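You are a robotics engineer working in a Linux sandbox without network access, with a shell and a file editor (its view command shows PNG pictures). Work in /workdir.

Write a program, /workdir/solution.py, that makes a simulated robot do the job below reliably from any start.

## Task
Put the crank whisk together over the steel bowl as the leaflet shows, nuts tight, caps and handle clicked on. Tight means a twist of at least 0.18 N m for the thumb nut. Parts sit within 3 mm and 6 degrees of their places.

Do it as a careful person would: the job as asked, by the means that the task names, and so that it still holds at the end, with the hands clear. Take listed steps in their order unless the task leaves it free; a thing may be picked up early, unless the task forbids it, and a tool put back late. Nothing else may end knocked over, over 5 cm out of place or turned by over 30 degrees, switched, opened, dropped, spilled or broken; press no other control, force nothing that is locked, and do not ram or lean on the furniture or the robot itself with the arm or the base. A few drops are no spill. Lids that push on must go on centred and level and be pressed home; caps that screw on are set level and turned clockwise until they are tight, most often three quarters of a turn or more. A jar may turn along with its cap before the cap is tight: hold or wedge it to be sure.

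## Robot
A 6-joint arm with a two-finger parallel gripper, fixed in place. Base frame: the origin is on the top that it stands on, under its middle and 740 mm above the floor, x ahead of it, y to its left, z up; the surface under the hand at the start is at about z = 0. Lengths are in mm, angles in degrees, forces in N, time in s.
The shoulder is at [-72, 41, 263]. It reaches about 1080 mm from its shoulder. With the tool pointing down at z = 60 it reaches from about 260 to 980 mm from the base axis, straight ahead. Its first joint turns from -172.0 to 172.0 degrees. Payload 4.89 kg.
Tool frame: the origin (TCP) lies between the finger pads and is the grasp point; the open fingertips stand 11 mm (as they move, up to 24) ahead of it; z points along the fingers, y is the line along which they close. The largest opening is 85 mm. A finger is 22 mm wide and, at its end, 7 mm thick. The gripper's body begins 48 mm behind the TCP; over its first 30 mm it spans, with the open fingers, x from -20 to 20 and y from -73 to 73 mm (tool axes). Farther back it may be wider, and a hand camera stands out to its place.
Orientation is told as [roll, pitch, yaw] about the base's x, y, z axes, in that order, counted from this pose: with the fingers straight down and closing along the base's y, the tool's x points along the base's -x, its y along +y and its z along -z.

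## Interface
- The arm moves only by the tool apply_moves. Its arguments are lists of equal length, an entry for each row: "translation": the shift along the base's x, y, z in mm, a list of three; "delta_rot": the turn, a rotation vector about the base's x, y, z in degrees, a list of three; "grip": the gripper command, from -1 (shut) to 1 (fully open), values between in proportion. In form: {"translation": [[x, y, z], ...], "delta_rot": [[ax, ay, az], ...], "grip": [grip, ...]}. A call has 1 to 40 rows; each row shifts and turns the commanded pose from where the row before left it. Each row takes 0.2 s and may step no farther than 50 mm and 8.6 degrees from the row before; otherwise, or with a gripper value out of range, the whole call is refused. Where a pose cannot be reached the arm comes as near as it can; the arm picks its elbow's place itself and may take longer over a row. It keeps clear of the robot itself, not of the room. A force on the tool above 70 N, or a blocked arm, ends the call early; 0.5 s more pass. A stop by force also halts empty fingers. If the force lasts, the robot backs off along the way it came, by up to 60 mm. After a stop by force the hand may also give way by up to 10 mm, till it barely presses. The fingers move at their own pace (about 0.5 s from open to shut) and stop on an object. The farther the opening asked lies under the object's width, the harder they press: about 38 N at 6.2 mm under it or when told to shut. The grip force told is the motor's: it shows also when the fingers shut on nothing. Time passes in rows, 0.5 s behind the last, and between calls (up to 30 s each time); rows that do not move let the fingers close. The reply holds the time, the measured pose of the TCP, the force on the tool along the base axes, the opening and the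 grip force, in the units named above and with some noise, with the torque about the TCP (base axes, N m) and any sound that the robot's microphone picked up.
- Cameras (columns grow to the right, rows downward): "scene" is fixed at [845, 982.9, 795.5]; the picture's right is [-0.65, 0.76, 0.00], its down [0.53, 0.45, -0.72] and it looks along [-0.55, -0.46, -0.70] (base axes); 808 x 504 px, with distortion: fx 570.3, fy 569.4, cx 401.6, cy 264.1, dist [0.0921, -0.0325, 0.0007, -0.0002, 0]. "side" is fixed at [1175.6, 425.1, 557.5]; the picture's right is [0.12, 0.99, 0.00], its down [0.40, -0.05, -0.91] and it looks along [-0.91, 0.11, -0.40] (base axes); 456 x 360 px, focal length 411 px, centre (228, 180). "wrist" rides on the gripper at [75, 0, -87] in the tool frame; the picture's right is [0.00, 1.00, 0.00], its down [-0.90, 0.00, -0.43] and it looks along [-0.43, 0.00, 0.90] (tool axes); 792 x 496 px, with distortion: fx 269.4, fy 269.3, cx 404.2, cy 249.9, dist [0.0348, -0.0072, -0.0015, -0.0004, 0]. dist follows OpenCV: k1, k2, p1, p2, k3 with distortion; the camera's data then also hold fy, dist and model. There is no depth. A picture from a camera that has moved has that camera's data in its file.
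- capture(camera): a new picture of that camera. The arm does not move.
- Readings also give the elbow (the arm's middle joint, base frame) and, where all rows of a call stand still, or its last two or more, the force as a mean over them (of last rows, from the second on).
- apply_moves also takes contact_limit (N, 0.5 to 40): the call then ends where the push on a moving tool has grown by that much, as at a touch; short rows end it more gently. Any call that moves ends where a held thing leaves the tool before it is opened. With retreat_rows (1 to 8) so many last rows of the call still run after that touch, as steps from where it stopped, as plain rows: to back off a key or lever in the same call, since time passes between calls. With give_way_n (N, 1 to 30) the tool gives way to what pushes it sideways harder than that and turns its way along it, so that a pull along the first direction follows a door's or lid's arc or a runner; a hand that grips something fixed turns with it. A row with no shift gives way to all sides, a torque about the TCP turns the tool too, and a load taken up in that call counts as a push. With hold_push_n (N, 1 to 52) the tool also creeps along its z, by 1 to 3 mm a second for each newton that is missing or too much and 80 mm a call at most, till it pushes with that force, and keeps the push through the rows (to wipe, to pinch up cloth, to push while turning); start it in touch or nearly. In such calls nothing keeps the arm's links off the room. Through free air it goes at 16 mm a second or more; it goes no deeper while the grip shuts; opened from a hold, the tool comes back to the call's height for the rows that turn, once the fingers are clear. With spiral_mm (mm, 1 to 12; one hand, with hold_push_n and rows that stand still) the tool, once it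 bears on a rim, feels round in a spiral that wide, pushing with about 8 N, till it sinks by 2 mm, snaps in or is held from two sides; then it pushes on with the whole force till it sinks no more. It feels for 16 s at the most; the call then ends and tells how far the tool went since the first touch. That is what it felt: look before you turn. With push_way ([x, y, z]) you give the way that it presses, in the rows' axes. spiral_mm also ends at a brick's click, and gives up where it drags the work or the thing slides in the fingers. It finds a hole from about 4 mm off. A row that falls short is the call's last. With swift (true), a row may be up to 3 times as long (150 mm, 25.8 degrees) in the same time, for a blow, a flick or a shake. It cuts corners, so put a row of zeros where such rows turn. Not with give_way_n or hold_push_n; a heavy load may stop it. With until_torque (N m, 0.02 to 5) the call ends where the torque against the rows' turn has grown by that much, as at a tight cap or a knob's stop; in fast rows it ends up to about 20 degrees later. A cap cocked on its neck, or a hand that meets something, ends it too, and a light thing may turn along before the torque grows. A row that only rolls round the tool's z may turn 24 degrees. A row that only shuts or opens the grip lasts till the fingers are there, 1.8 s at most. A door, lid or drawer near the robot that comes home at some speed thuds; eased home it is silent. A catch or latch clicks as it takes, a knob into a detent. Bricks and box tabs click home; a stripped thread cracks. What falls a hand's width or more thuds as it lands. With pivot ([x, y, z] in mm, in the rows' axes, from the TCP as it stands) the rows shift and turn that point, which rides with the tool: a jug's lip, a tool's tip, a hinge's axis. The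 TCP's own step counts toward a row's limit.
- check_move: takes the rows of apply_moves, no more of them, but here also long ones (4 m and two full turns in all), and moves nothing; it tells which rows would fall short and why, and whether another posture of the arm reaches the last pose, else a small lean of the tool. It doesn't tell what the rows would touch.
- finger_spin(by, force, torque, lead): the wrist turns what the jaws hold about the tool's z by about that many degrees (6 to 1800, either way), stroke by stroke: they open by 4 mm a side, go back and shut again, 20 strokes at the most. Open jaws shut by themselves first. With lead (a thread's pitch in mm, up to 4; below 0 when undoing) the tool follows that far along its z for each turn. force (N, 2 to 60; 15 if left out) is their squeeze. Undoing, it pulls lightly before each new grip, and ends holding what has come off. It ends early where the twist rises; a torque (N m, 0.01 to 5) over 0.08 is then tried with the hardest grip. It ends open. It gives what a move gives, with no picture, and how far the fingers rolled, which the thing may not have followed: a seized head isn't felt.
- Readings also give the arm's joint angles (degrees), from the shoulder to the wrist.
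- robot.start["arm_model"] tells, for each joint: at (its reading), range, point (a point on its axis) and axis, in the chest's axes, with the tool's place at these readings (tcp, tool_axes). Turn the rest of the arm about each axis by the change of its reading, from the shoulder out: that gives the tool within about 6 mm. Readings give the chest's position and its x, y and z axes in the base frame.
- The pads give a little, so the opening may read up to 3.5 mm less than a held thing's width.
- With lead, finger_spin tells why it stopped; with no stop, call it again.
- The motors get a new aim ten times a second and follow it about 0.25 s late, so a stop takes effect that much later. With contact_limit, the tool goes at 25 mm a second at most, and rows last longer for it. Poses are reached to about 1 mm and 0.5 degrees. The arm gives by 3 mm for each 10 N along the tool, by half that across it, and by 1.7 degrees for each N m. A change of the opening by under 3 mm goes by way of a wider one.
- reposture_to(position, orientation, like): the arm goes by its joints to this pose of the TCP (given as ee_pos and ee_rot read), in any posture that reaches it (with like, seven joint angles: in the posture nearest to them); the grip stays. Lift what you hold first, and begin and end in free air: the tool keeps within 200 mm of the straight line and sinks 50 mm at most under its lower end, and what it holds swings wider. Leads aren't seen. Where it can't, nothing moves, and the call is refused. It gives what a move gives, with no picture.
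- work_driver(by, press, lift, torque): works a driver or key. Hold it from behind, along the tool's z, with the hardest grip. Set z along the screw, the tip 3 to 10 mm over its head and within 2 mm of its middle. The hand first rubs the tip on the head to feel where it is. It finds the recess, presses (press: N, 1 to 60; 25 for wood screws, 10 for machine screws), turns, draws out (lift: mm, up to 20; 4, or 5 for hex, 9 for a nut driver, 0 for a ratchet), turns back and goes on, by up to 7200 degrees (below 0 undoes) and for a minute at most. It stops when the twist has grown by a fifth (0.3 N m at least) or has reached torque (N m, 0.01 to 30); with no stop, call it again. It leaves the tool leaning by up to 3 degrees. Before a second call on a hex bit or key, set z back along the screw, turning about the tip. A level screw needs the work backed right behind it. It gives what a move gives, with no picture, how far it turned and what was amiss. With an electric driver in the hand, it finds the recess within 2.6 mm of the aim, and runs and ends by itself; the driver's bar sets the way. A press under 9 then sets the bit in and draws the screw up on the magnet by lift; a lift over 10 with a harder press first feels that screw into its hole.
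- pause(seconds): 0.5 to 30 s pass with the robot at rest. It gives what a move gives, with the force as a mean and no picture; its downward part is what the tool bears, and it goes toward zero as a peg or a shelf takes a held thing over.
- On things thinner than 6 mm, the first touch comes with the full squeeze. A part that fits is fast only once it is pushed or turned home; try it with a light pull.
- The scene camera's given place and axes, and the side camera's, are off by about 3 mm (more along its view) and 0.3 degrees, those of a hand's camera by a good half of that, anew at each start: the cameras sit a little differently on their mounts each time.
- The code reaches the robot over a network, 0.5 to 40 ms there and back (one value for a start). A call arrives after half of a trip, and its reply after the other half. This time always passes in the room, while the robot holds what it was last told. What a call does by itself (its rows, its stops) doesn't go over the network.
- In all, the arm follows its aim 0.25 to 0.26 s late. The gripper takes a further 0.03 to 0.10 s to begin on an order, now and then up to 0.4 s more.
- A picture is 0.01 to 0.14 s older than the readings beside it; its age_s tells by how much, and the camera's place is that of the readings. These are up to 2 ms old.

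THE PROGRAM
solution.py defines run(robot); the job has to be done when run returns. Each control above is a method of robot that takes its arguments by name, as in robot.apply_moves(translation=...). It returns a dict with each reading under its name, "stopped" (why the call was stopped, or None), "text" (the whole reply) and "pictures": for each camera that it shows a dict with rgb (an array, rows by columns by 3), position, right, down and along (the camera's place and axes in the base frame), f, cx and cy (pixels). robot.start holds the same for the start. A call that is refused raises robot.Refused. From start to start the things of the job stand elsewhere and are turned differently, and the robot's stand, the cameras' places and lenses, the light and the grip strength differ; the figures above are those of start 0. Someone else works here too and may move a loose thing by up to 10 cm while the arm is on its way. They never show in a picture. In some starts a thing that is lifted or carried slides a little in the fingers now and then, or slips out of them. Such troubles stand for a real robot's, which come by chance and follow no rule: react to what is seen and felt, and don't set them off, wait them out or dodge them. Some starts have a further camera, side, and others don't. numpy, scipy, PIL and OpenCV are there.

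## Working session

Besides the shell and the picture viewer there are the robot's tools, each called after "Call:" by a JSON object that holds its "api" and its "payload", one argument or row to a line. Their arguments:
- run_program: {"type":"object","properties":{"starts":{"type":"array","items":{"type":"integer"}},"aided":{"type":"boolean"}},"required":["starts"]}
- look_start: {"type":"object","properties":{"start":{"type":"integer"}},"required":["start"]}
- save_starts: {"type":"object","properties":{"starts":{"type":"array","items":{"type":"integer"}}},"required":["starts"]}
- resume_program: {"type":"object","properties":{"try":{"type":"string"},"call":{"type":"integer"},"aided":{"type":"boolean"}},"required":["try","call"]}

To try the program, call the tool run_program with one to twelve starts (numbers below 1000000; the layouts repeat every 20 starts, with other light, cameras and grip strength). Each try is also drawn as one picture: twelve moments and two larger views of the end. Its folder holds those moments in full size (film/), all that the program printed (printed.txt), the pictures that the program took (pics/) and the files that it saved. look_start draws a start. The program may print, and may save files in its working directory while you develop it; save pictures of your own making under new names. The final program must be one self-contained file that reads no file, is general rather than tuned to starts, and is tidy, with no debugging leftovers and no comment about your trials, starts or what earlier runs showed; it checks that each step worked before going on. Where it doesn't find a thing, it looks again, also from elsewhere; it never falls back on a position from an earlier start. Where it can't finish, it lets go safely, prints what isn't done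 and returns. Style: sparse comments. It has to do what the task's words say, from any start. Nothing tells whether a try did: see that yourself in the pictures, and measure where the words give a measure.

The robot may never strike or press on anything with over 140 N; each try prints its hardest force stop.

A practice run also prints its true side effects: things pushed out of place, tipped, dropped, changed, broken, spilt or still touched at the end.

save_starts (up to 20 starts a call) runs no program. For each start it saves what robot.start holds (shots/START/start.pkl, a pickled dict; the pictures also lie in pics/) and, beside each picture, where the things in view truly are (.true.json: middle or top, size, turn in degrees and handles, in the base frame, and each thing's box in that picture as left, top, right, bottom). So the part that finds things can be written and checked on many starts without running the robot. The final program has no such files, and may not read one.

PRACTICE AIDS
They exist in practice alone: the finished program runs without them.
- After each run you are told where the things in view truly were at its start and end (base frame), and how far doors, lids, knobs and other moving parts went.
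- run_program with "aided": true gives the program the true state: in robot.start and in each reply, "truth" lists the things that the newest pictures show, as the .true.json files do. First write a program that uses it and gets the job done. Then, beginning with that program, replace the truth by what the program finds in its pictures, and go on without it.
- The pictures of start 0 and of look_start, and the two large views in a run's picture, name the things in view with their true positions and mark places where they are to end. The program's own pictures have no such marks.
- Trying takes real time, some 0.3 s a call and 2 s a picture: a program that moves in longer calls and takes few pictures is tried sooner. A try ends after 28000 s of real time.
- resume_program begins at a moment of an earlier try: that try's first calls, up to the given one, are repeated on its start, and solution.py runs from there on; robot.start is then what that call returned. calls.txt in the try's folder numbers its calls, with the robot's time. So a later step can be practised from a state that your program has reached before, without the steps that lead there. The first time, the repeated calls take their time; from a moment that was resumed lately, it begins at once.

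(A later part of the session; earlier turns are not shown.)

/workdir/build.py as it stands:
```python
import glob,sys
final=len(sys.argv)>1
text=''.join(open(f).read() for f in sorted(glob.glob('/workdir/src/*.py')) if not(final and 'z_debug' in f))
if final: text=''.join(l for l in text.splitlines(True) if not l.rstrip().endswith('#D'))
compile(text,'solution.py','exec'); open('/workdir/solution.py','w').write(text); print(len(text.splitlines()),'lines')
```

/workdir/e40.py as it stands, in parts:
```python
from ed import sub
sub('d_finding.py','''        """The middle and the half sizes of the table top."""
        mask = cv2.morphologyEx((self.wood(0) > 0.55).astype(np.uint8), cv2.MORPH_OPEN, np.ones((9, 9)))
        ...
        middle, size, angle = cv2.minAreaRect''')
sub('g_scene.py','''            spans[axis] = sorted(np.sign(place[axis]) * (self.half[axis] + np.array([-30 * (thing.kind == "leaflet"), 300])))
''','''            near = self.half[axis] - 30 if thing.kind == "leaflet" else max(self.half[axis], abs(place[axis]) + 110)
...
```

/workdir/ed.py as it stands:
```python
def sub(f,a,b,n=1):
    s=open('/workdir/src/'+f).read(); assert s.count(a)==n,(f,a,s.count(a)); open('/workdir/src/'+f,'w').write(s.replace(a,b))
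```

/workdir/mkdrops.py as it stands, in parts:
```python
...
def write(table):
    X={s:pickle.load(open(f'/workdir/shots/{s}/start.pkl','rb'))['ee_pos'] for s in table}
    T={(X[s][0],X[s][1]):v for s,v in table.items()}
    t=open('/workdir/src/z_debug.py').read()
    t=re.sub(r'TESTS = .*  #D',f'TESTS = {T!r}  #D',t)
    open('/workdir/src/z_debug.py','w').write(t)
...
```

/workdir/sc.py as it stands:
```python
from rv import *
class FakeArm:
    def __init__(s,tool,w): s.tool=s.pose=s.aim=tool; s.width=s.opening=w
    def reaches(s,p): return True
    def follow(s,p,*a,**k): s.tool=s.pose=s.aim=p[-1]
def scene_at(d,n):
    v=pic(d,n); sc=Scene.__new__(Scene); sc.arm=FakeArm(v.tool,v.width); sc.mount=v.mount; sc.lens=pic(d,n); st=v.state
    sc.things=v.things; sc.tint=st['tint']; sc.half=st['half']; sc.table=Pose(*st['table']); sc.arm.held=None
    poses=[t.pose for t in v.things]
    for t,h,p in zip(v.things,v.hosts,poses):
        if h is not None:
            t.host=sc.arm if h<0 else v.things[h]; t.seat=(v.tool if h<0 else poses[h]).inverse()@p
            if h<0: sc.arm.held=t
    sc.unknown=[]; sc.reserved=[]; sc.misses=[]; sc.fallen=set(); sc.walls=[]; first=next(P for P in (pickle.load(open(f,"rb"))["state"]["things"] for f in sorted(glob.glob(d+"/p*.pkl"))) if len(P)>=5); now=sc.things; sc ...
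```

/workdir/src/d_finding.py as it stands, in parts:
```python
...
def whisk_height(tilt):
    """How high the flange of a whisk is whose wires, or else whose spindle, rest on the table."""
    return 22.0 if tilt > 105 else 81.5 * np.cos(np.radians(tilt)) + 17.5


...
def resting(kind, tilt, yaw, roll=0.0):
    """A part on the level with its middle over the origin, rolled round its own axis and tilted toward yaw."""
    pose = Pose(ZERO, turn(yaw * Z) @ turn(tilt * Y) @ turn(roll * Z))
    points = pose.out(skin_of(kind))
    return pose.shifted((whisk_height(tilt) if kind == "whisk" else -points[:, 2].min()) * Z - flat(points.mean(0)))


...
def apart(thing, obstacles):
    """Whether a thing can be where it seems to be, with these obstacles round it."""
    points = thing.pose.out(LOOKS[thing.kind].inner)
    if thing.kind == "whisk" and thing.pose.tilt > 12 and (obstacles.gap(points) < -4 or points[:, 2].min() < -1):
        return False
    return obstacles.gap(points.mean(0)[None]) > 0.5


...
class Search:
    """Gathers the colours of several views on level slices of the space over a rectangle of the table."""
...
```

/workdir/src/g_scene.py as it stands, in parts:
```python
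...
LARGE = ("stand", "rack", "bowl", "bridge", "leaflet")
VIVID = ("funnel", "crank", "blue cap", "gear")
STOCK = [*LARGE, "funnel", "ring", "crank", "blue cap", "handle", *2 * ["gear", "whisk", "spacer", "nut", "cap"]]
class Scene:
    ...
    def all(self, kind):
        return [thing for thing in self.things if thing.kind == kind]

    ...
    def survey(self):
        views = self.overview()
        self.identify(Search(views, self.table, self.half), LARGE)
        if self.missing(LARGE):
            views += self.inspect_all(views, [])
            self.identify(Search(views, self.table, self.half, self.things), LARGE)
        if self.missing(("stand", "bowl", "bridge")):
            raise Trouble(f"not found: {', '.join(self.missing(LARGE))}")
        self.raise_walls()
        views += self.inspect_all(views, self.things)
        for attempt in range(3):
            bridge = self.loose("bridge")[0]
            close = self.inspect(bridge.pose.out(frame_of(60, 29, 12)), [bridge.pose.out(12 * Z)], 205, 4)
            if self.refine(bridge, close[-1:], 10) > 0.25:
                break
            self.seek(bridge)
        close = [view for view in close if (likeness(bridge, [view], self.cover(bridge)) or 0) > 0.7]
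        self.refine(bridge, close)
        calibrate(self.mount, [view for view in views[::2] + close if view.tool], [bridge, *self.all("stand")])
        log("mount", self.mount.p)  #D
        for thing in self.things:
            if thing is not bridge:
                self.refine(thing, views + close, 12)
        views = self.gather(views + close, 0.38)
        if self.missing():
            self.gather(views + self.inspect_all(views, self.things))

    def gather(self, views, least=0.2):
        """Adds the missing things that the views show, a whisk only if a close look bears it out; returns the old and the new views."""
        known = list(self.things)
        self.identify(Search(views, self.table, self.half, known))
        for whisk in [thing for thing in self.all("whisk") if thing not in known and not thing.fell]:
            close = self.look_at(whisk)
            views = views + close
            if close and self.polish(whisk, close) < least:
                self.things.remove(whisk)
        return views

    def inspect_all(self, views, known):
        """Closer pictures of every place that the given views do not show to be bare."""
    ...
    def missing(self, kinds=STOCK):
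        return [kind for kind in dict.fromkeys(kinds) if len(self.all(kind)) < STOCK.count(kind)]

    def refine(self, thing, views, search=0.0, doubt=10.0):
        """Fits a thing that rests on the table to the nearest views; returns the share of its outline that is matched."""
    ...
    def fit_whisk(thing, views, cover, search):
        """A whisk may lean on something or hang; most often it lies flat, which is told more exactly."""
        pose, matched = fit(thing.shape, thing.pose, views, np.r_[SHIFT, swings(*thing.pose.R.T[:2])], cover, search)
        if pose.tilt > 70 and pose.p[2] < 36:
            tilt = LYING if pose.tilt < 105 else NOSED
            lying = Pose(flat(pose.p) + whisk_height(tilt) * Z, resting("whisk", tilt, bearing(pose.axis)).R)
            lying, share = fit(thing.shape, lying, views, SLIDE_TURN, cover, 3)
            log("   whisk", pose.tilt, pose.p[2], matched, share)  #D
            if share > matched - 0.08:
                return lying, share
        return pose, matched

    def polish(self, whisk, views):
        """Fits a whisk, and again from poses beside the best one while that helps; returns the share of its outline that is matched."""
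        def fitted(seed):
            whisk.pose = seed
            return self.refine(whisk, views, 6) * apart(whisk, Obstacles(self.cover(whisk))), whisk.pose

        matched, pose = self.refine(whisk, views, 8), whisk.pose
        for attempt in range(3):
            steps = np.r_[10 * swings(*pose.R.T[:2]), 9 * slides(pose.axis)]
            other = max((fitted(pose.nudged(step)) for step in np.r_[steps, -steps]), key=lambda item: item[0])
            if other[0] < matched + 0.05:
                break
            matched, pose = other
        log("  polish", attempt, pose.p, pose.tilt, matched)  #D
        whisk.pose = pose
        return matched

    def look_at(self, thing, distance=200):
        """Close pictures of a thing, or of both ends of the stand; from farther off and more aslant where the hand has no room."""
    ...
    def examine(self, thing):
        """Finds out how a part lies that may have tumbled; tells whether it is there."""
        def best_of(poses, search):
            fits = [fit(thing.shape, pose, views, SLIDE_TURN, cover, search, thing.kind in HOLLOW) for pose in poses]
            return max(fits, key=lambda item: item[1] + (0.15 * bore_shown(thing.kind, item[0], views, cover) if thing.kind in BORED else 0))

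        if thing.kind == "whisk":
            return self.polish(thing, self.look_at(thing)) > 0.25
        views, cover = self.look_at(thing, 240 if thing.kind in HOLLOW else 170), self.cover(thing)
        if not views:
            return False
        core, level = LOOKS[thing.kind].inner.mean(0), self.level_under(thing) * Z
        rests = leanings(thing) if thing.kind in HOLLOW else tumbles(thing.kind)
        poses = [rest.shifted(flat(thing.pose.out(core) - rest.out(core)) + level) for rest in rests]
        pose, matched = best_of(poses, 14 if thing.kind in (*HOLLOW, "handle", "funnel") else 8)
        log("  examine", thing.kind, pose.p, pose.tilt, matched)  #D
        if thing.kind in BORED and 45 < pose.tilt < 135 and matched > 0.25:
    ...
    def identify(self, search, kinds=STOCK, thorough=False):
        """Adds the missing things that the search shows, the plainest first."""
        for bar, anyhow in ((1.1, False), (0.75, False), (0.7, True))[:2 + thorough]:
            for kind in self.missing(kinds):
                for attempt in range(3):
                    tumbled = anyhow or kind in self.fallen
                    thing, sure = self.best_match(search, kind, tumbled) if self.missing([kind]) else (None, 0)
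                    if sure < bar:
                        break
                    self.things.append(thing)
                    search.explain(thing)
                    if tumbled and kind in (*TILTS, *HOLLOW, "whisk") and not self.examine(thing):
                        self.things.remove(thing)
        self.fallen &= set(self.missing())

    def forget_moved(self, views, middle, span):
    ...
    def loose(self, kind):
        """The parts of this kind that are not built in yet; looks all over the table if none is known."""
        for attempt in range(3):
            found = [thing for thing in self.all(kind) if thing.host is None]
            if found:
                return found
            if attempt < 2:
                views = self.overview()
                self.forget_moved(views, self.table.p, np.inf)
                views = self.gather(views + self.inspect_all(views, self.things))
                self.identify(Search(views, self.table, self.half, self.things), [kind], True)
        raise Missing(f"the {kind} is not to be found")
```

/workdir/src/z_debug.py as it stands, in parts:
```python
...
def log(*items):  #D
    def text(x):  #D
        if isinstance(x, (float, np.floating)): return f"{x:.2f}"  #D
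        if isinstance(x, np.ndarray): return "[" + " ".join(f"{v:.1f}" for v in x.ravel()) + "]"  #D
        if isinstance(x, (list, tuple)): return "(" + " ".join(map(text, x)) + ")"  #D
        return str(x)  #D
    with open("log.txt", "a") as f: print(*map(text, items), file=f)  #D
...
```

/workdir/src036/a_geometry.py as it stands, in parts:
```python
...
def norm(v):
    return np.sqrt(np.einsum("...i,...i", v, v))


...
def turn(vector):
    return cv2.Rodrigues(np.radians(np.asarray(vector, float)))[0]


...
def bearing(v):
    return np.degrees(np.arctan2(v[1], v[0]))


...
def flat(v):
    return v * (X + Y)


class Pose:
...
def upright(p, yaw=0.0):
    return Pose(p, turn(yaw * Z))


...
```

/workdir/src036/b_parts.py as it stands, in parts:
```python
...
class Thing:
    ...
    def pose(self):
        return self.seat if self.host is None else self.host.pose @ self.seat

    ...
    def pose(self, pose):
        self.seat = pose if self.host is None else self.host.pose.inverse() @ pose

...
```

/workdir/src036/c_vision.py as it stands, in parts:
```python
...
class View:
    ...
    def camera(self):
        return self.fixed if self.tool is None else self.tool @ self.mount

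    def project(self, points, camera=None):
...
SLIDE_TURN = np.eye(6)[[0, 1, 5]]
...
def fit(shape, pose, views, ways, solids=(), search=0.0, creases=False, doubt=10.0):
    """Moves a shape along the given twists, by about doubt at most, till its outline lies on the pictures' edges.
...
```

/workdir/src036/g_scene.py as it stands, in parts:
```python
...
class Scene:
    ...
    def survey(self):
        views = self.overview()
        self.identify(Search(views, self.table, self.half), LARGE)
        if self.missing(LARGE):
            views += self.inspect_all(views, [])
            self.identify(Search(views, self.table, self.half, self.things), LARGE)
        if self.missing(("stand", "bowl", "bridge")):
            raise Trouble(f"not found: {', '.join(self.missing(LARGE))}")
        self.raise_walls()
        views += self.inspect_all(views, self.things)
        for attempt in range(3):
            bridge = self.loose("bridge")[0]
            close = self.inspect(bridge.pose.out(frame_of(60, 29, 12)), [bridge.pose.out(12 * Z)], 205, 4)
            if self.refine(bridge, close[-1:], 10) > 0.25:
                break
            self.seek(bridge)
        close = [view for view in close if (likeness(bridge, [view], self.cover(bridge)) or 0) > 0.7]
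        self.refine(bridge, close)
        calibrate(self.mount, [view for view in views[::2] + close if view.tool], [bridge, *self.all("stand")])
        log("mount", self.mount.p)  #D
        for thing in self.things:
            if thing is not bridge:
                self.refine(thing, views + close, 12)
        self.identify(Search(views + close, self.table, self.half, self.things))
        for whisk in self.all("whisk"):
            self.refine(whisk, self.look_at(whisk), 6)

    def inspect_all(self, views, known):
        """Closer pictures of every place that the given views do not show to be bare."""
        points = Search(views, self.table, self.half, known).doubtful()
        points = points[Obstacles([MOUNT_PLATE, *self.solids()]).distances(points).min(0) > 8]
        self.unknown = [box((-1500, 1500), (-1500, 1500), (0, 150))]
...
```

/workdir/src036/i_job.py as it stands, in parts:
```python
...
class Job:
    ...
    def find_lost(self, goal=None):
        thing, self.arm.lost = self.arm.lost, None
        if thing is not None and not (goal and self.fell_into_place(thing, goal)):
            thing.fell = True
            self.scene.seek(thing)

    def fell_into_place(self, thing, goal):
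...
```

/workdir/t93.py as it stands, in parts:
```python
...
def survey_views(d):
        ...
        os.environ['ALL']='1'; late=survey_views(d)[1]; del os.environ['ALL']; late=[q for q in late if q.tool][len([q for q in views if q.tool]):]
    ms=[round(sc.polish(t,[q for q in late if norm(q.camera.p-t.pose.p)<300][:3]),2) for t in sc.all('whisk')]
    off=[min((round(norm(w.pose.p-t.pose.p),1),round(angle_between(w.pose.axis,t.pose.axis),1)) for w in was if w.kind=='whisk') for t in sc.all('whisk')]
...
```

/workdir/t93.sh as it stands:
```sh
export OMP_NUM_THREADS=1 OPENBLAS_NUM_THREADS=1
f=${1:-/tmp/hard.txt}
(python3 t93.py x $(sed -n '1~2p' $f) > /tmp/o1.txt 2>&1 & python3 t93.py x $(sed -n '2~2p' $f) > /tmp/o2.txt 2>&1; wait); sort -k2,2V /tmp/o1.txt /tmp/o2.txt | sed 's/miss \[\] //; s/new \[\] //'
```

```bash
cd /workdir && python3 - <<'E'
from ed import sub
sub('d_finding.py','thing.pose.tilt > 12 and (obstacles','thing.pose.tilt > 8 and (obstacles')
sub('g_scene.py','''        """A whisk may lean on something or hang; most often it lies flat, which is told more exactly."""
''','''        """A whisk may lean on something; more often it lies flat or hangs in the rack, which is told more exactly."""
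''')
sub('g_scene.py','''            lying = Pose(flat(pose.p) + whisk_height(tilt) * Z, resting("whisk", tilt, bearing(pose.axis)).R)
            lying, share = fit(thing.shape, lying, views, SLIDE_TURN, cover, 3)
            log("   whisk", pose.tilt, pose.p[2], matched, share)  #D
            if share > matched - 0.08:
                return lying, share
        return pose, matched
''','''            plain = Pose(flat(pose.p) + whisk_height(tilt) * Z, resting("whisk", tilt, bearing(pose.axis)).R)
        elif pose.tilt < 13 and abs(pose.p[2] - 112) < 8:
            plain = upright(flat(pose.p) + 112 * Z)
        else:
            return pose, matched
        plain, share = fit(thing.shape, plain, views, SLIDE_TURN, cover, 3)
        return (plain, share) if share > matched - 0.08 else (pose, matched)
''')
E
ls -d runs/03[1-7]_start* > /tmp/all.txt; wc -l /tmp/all.txt; bash t93.sh /tmp/all.txt | sed 's/\[0.0, 0.0\]/0/g' | grep -v "\[0, 0\] n [0-9] t" 
```

```text
68 /tmp/all.txt
Still running in the background as job /tmp/bash_jobs.1000/c4a24a70381b (pid 4259).
```

```bash
cat /tmp/bash_jobs.1000/c4a24a70381b/stdout /tmp/bash_jobs.1000/c4a24a70381b/stderr; cd /workdir; cat mkdrops.py
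```

```text
68 /tmp/all.txt
031_start40 L0 16 miss ['whisk'] [0.47] [0] n 31 t 11.7
034_start0 L0 23 [0.52 0.62] [0, [0.9, 4.4]] n 28 t 16.4
031_start41 L1 16 [0.62 0.6 ] [0, [0.2, 0.3]] n 2 t 5.5
032_start1 L1 16 [0.62 0.62] [0, [0.5, 0.2]] n 2 t 5.9
034_start1 L1 16 [0.62 0.57] [0, [1.2, 0.6]] n 2 t 6.4
035_start61 L1 16 [0.65 0.69] [0, [0.9, 0.8]] n 2 t 5.3
037_start81 L1 18 [0.57 0.59] [0, [1.4, 0.4]] n 2 t 6.2
032_start2 L2 16 new [('whisk', [864.0, -245.0, 21.0], 80)] [0.57 0.44] [0, [10.9, 0.5]] n 16 t 11.7
037_start82 L2 18 [0.59 0.61] [0, [1.0, 0.3]] n 16 t 12.7
031_start43 L3 16 [0.53 0.66] [0, [0.3, 1.5]] n 2 t 5.8
032_start3 L3 16 [0.56 0.49] [[0.1, 0.1], 0] n 2 t 6.2
035_start63 L3 16 [0.4  0.66] [0, [1.7, 1.4]] n 2 t 6.5
037_start83 L3 18 [0.44 0.64] [0, [0.3, 10.0]] n 2 t 6.4
037_start84 L4 18 [0.57 0.43] [0, 0] n 33 t 22.3
031_start45 L5 16 [0.61 0.7 ] [0, [0.2, 0.1]] n 2 t 5.7
032_start5 L5 16 [0.59 0.65] [0, [0.5, 0.1]] n 2 t 5.8
035_start65 L5 16 [0.51 0.59] [0, [0.2, 0.6]] n 16 t 11.5
037_start85 L5 18 [0.61 0.68] [0, [0.1, 0.1]] n 2 t 6.9
031_start46 L6 31 new [('cap', [768.0, -440.0, 0.0], 0)] [0.48 0.56] [0, [0.1, 1.6]] n 28 t 20.5
032_start6 L6 16 [0.5  0.64] [0, [0.4, 1.1]] n 2 t 5.7
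034_start6 L6 16 [0.53 0.62] [0, [2.2, 13.9]] n 14 t 9.6
036_start66 L6 16 [0.48 0.58] [0, [0.7, 1.3]] n 16 t 11.1
037_start86 L6 18 [0.56 0.69] [0, [0.4, 1.3]] n 2 t 6.2
031_start47 L7 16 [0.65 0.6 ] [0, [2.5, 2.8]] n 2 t 5.9
032_start7 L7 16 [0.56 0.5 ] [[1.2, 6.5], [1.6, 0.3]] n 30 t 16.1
034_start7 L7 23 [0.52 0.42] [[0.2, 0.4], [1.0, 0.2]] n 31 t 19.1
036_start67 L7 16 [0.53 0.47] [0, [0.9, 0.6]] n 3 t 6.5
037_start87 L7 25 [0.49 0.45] [0, [1.7, 2.8]] n 31 t 24.1
031_start48 L8 16 [0.64 0.71] [0, [0.2, 0.5]] n 3 t 6.3
035_start68 L8 16 [0.57 0.77] [0, [0.3, 0.2]] n 11 t 8.5
037_start88 L8 18 new [('whisk', [654.0, 455.0, 112.0], 0)] [0.57 0.  ] [0, [314.9, 84.8]] n 7 t 8.0
031_start49 L9 16 [0.62 0.59] [0, [0.2, 0.1]] n 2 t 5.7
032_start9 L9 16 [0.6 0.5] [0, [0.1, 0.2]] n 16 t 11.6
035_start69 L9 16 [0.56 0.47] [0, [0.6, 0.5]] n 2 t 6.1
037_start89 L9 18 [0.6 0.6] [0, [0.1, 0.0]] n 2 t 6.3
033_start50 L10 16 [0.64 0.54] [0, [0.5, 1.2]] n 2 t 5.7
036_start70 L10 16 [0.53 0.57] [0, [0.2, 0.1]] n 2 t 6.9
033_start51 L11 16 new [('nut', [181.0, -263.0, 0.0], 0)] [0.59 0.62] [0, 0] n 31 t 19.8
033_start52 L12 16 new [('whisk', [642.0, 476.0, 25.0], 85)] [0.69 0.  ] [0, [429.8, 82.3]] n 31 t 21.0
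036_start74 L14 16 [0.65 0.54] [[0.9, 0.4], 0] n 2 t 6.0
033_start55 L15 16 [0.56 0.62] [0, [0.2, 1.3]] n 2 t 6.5
034_start55 L15 23 [0.55 0.72] [0, [2.0, 6.1]] n 2 t 8.0
036_start75 L15 16 [0.57 0.54] [0, [0.1, 0.2]] n 2 t 6.3
033_start56 L16 16 new [('whisk', [88.0, 669.0, 92.0], 27)] [0.43 0.53] [0, [220.3, 90.9]] n 2 t 6.3
036_start76 L16 16 [0.58 0.55] [0, [0.5, 2.3]] n 4 t 5.9
033_start58 L18 16 [0.53 0.54] [0, [0.5, 0.0]] n 2 t 6.8
034_start58 L18 16 [0.6  0.54] [[0.6, 0.2], 0] n 2 t 6.4
037_start78 L18 18 [0.52 0.57] [0, [0.2, 0.4]] n 2 t 6.4
033_start59 L19 16 [0.61 0.69] [0, [0.4, 0.0]] n 2 t 6.4
036_start79 L19 16 [0.6  0.72] [0, [0.6, 0.1]] n 2 t 5.8
# mkdrops.py: writes the per-start test table into z_debug (empty table = normal)
import pickle,re,sys
def write(table):
    X={s:pickle.load(open(f'/workdir/shots/{s}/start.pkl','rb'))['ee_pos'] for s in table}
    T={(X[s][0],X[s][1]):v for s,v in table.items()}
    t=open('/workdir/src/z_debug.py').read()
    t=re.sub(r'TESTS = .*  #D',f'TESTS = {T!r}  #D',t)
    open('/workdir/src/z_debug.py','w').write(t)
if __name__=='__main__': write({})
```

```bash
cd /workdir && cat > t95.py <<'E'
from t93 import *
os.environ['ALL']='1'
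for L in (3,15,7):
  for d in sorted(glob.glob('runs/03[1-7]_start*')):
    if int(d.split('start')[-1])%20!=L: continue
    sc,views=survey_views(d); s=d
    for t in sorted(sc.all('whisk'),key=lambda t:t.pose.p[0]):
        close=[q for q in views[14:] if q.tool and norm(q.camera.p-t.pose.p)<215][:3]
        b=bearing(t.pose.axis); p=t.pose; m0=sc.refine(t,close,6); t.pose=p; m=sc.polish(t,close); s+=' | %s %.1f %.2f -> %.1f %.2f (%d)'%(t.pose.p.round(),b,m0,bearing(t.pose.axis),m,len(close))
    print(s)
E
python3 t95.py
```

```text
runs/031_start43 | [ 768. -457.   25.] -123.2 0.55 -> -123.0 0.55 (3) | [ 846. -336.   25.] -149.0 0.53 -> -149.0 0.53 (3)
runs/032_start3 | [ 767. -457.   25.] -124.0 0.49 -> -124.0 0.49 (3) | [ 847. -336.   25.] -149.4 0.50 -> -149.7 0.50 (3)
runs/035_start63 | [ 767. -457.   26.] -123.3 0.54 -> -123.3 0.54 (3) | [ 847. -336.   25.] -149.5 0.40 -> -149.5 0.40 (3)
runs/037_start83 | [ 767. -457.   25.] -122.9 0.45 -> -123.1 0.45 (3) | [ 847. -336.   25.] -149.2 0.44 -> -149.2 0.44 (3)
runs/033_start55 | [ 253. -876.   25.] -97.5 0.57 -> -97.1 0.57 (3) | [ 313. -754.   25.] -87.2 0.56 -> -87.2 0.56 (3)
runs/034_start55 | [ 254. -876.   25.] -97.4 0.59 -> -97.7 0.59 (3) | [ 313. -754.   25.] -86.8 0.55 -> -86.8 0.55 (3)
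runs/036_start75 | [ 253. -876.   25.] -97.8 0.56 -> -97.7 0.56 (3) | [ 313. -754.   25.] -86.8 0.56 -> -86.8 0.56 (3)
runs/031_start47 | [ 897. -274.   31.] -108.9 0.00 -> -108.9 0.00 (1) | [1004. -338.   25.] -50.0 0.65 -> -50.0 0.65 (1)
runs/032_start7 | [ 897. -275.   32.] -106.2 0.53 -> -106.6 0.51 (3) | [1004. -338.   25.] -51.2 0.53 -> -51.2 0.53 (2)
runs/034_start7 | [ 897. -275.   31.] -106.0 0.44 -> -105.9 0.44 (3) | [1004. -338.   25.] -50.8 0.53 -> -50.9 0.53 (2)
runs/036_start67 | [ 897. -275.   31.] -105.4 0.00 -> -105.4 0.00 (1) | [1004. -339.   25.] -50.4 0.58 -> -50.0 0.58 (1)
runs/037_start87 | [ 897. -275.   31.] -105.4 0.50 -> -106.6 0.50 (2) | [1004. -338.   25.] -51.6 0.56 -> -52.0 0.56 (1)
```

```bash
cd /workdir && python3 - <<'E'
from ed import sub
sub('g_scene.py','''        views = self.gather(views + close, 0.38)
        if self.missing():
            self.gather(views + self.inspect_all(views, self.things))

    def gather(self, views, least=0.2):
        """Adds the missing things that the views show, a whisk only if a close look bears it out; returns the old and the new views."""
        known = list(self.things)
        self.identify(Search(views, self.table, self.half, known))
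        for whisk in [thing for thing in self.all("whisk") if thing not in known and not thing.fell]:
            close = self.look_at(whisk)
            views = views + close
            if close and self.polish(whisk, close) < least:
                self.things.remove(whisk)
        return views
''','''        self.identify(Search(views + close, self.table, self.half, self.things))
        if self.missing():
            self.identify(Search(views + self.inspect_all(views, self.things), self.table, self.half, self.things))
''')
sub('g_scene.py','''                views = self.gather(views + self.inspect_all(views, self.things))
                self.identify(Search(views, self.table, self.half, self.things), [kind], True)
''','''                views += self.inspect_all(views, self.things)
                search = Search(views, self.table, self.half, self.things)
                self.identify(search)
                self.identify(search, [kind], True)
''')
sub('g_scene.py','''        """Adds the missing things that the search shows, the plainest first."""
''','''        """Adds the missing things that the search shows, the plainest first; a whisk must also bear a close look."""
        known = list(self.things)
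''')
sub('g_scene.py','''        self.fallen &= set(self.missing())
''','''        for whisk in self.all("whisk"):
            close = [] if whisk in known or whisk.fell else self.look_at(whisk)
            if close and self.polish(whisk, close) < 0.28:
                self.things.remove(whisk)
                self.misses.append(whisk)
        self.fallen &= set(self.missing())
''')
sub('g_scene.py','''            return self.polish(thing, self.look_at(thing)) > 0.25
''','''            thing.fell = True
            return self.polish(thing, self.look_at(thing)) > 0.28
''')
s=open('/workdir/t93.py').read()
s=s.replace("norm(q.camera.p-t.pose.p)<300][:3])","abs(norm(q.camera.p-t.pose.p)-200)<22 and norm(q.project(t.pose.p)-q.project(q.camera.p+200*(turn(10*q.camera.R[:,0])@q.camera.axis)))<45][:3])")
s=s.replace("rec=[];","sc.look_at=lambda t:[]; rec=[];")
open('/workdir/t93.py','w').write(s)
E
grep -n "\.fell" src/*.py | cut -c1-190; python3 t93.py x runs/032_start2 runs/037_start83 runs/032_start7 runs/034_start55 runs/031_start47
```

```text
src/b_parts.py:64:        self.host, self.seat, self.fell = None, pose, False
src/e_arm.py:98:            thing.pose, thing.fell = thing.pose.shifted(min(self.tool.p[2] - 14 - thing.skin[:, 2].max(), 0) * Z), True
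src/g_scene.py:283:            thing.fell = True
src/g_scene.py:305:            thing.pose, thing.fell = pose, True
src/g_scene.py:359:            close = [] if whisk in known or whisk.fell else self.look_at(whisk)
src/g_scene.py:377:        if thing.fell or any(miss.kind == thing.kind for miss in self.misses):
src/h_plans.py:254:        spots += [resting(thing.kind, tilt, bearing(SHOULDER - best) + yaw, roll).shifted(best + 10 * thing.fell * Z) for yaw in yaws]
src/i_job.py:86:        if thing is not None and not (goal and self.fell_into_place(thing, goal)):
src/i_job.py:87:            thing.fell = True
src/i_job.py:296:        if not (thing.fell and thing.kind in TILTS and scene.examine(thing)):
src/i_job.py:316:                thing.fell = True
src/i_job.py:326:            thing.fell = True
032_start2 L2 16 miss [] new [('whisk', [874.0, -246.0, 21.0], 80)] [0.57 0.15] [[0.0, 0.0], [17.4, 7.4]] n 16 t 13.4
037_start83 L3 18 miss [] new [] [0.44 0.44] [[0.0, 0.0], [0.0, 0.0]] n 2 t 8.0
032_start7 L7 16 miss [] new [] [0.56 0.45] [[0.9, 6.6], [0.3, 0.7]] n 30 t 18.6
034_start55 L15 23 miss [] new [] [0.55 0.59] [[0.0, 0.0], [0.0, 0.0]] n 2 t 9.6
031_start47 L7 16 miss [] new [] [0.64 0.  ] [[0.3, 0.3], [0.5, 2.7]] n 2 t 8.1
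```

```bash
cd /workdir && python3 - <<'E'
from ed import sub
sub('g_scene.py','if other[0] < matched + 0.05:','if other[0] < matched + 0.08:')
import mkdrops
mkdrops.write({8:([('whisk',85,40)],99),0:([('nut',0,40),('whisk',85,60),('funnel',0,40)],99),12:([('spacer',0,60),('whisk',85,30),('crank',0,50)],99),16:([('gear',0,60),('cap',0,50),('handle',0,40)],99),17:([('whisk',85,70),('gear',0,40),('blue cap',0,40)],99)})
E
python3 t93.py x runs/032_start7 runs/034_start7 runs/034_start6 runs/033_start52; ALL=1 python3 t93.py x runs/032_start7 runs/037_start87; python3 build.py; python3 lint.py
```

```text
032_start7 L7 16 miss [] new [] [0.56 0.45] [[0.9, 6.6], [0.3, 0.7]] n 30 t 18.9
034_start7 L7 23 miss [] new [] [0.53 0.43] [[0.0, 0.0], [0.2, 0.2]] n 31 t 25.5
034_start6 L6 16 miss [] new [] [0.53 0.68] [[0.0, 0.0], [1.9, 15.8]] n 14 t 12.4
033_start52 L12 16 miss [] new [('whisk', [642.0, 476.0, 25.0], 85)] [0.69 0.  ] [[0.0, 0.0], [429.8, 82.3]] n 31 t 24.4
2422 lines
longest 146
Traceback (most recent call last):
  File "/workdir/t93.py", line 23, in <module>
    ms=[round(sc.polish(t,[q for q in late if abs(norm(q.camera.p-t.pose.p)-200)<22 and norm(q.project(t.pose.p)-q.project(q.camera.p+200*(turn(10*q.camera.R[:,0])@q.camera.axis)))<45][:3]),2) for t in sc.all('whisk')]
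                                      ^^^^
NameError: name 'late' is not defined. Did you mean: 'state'?
```

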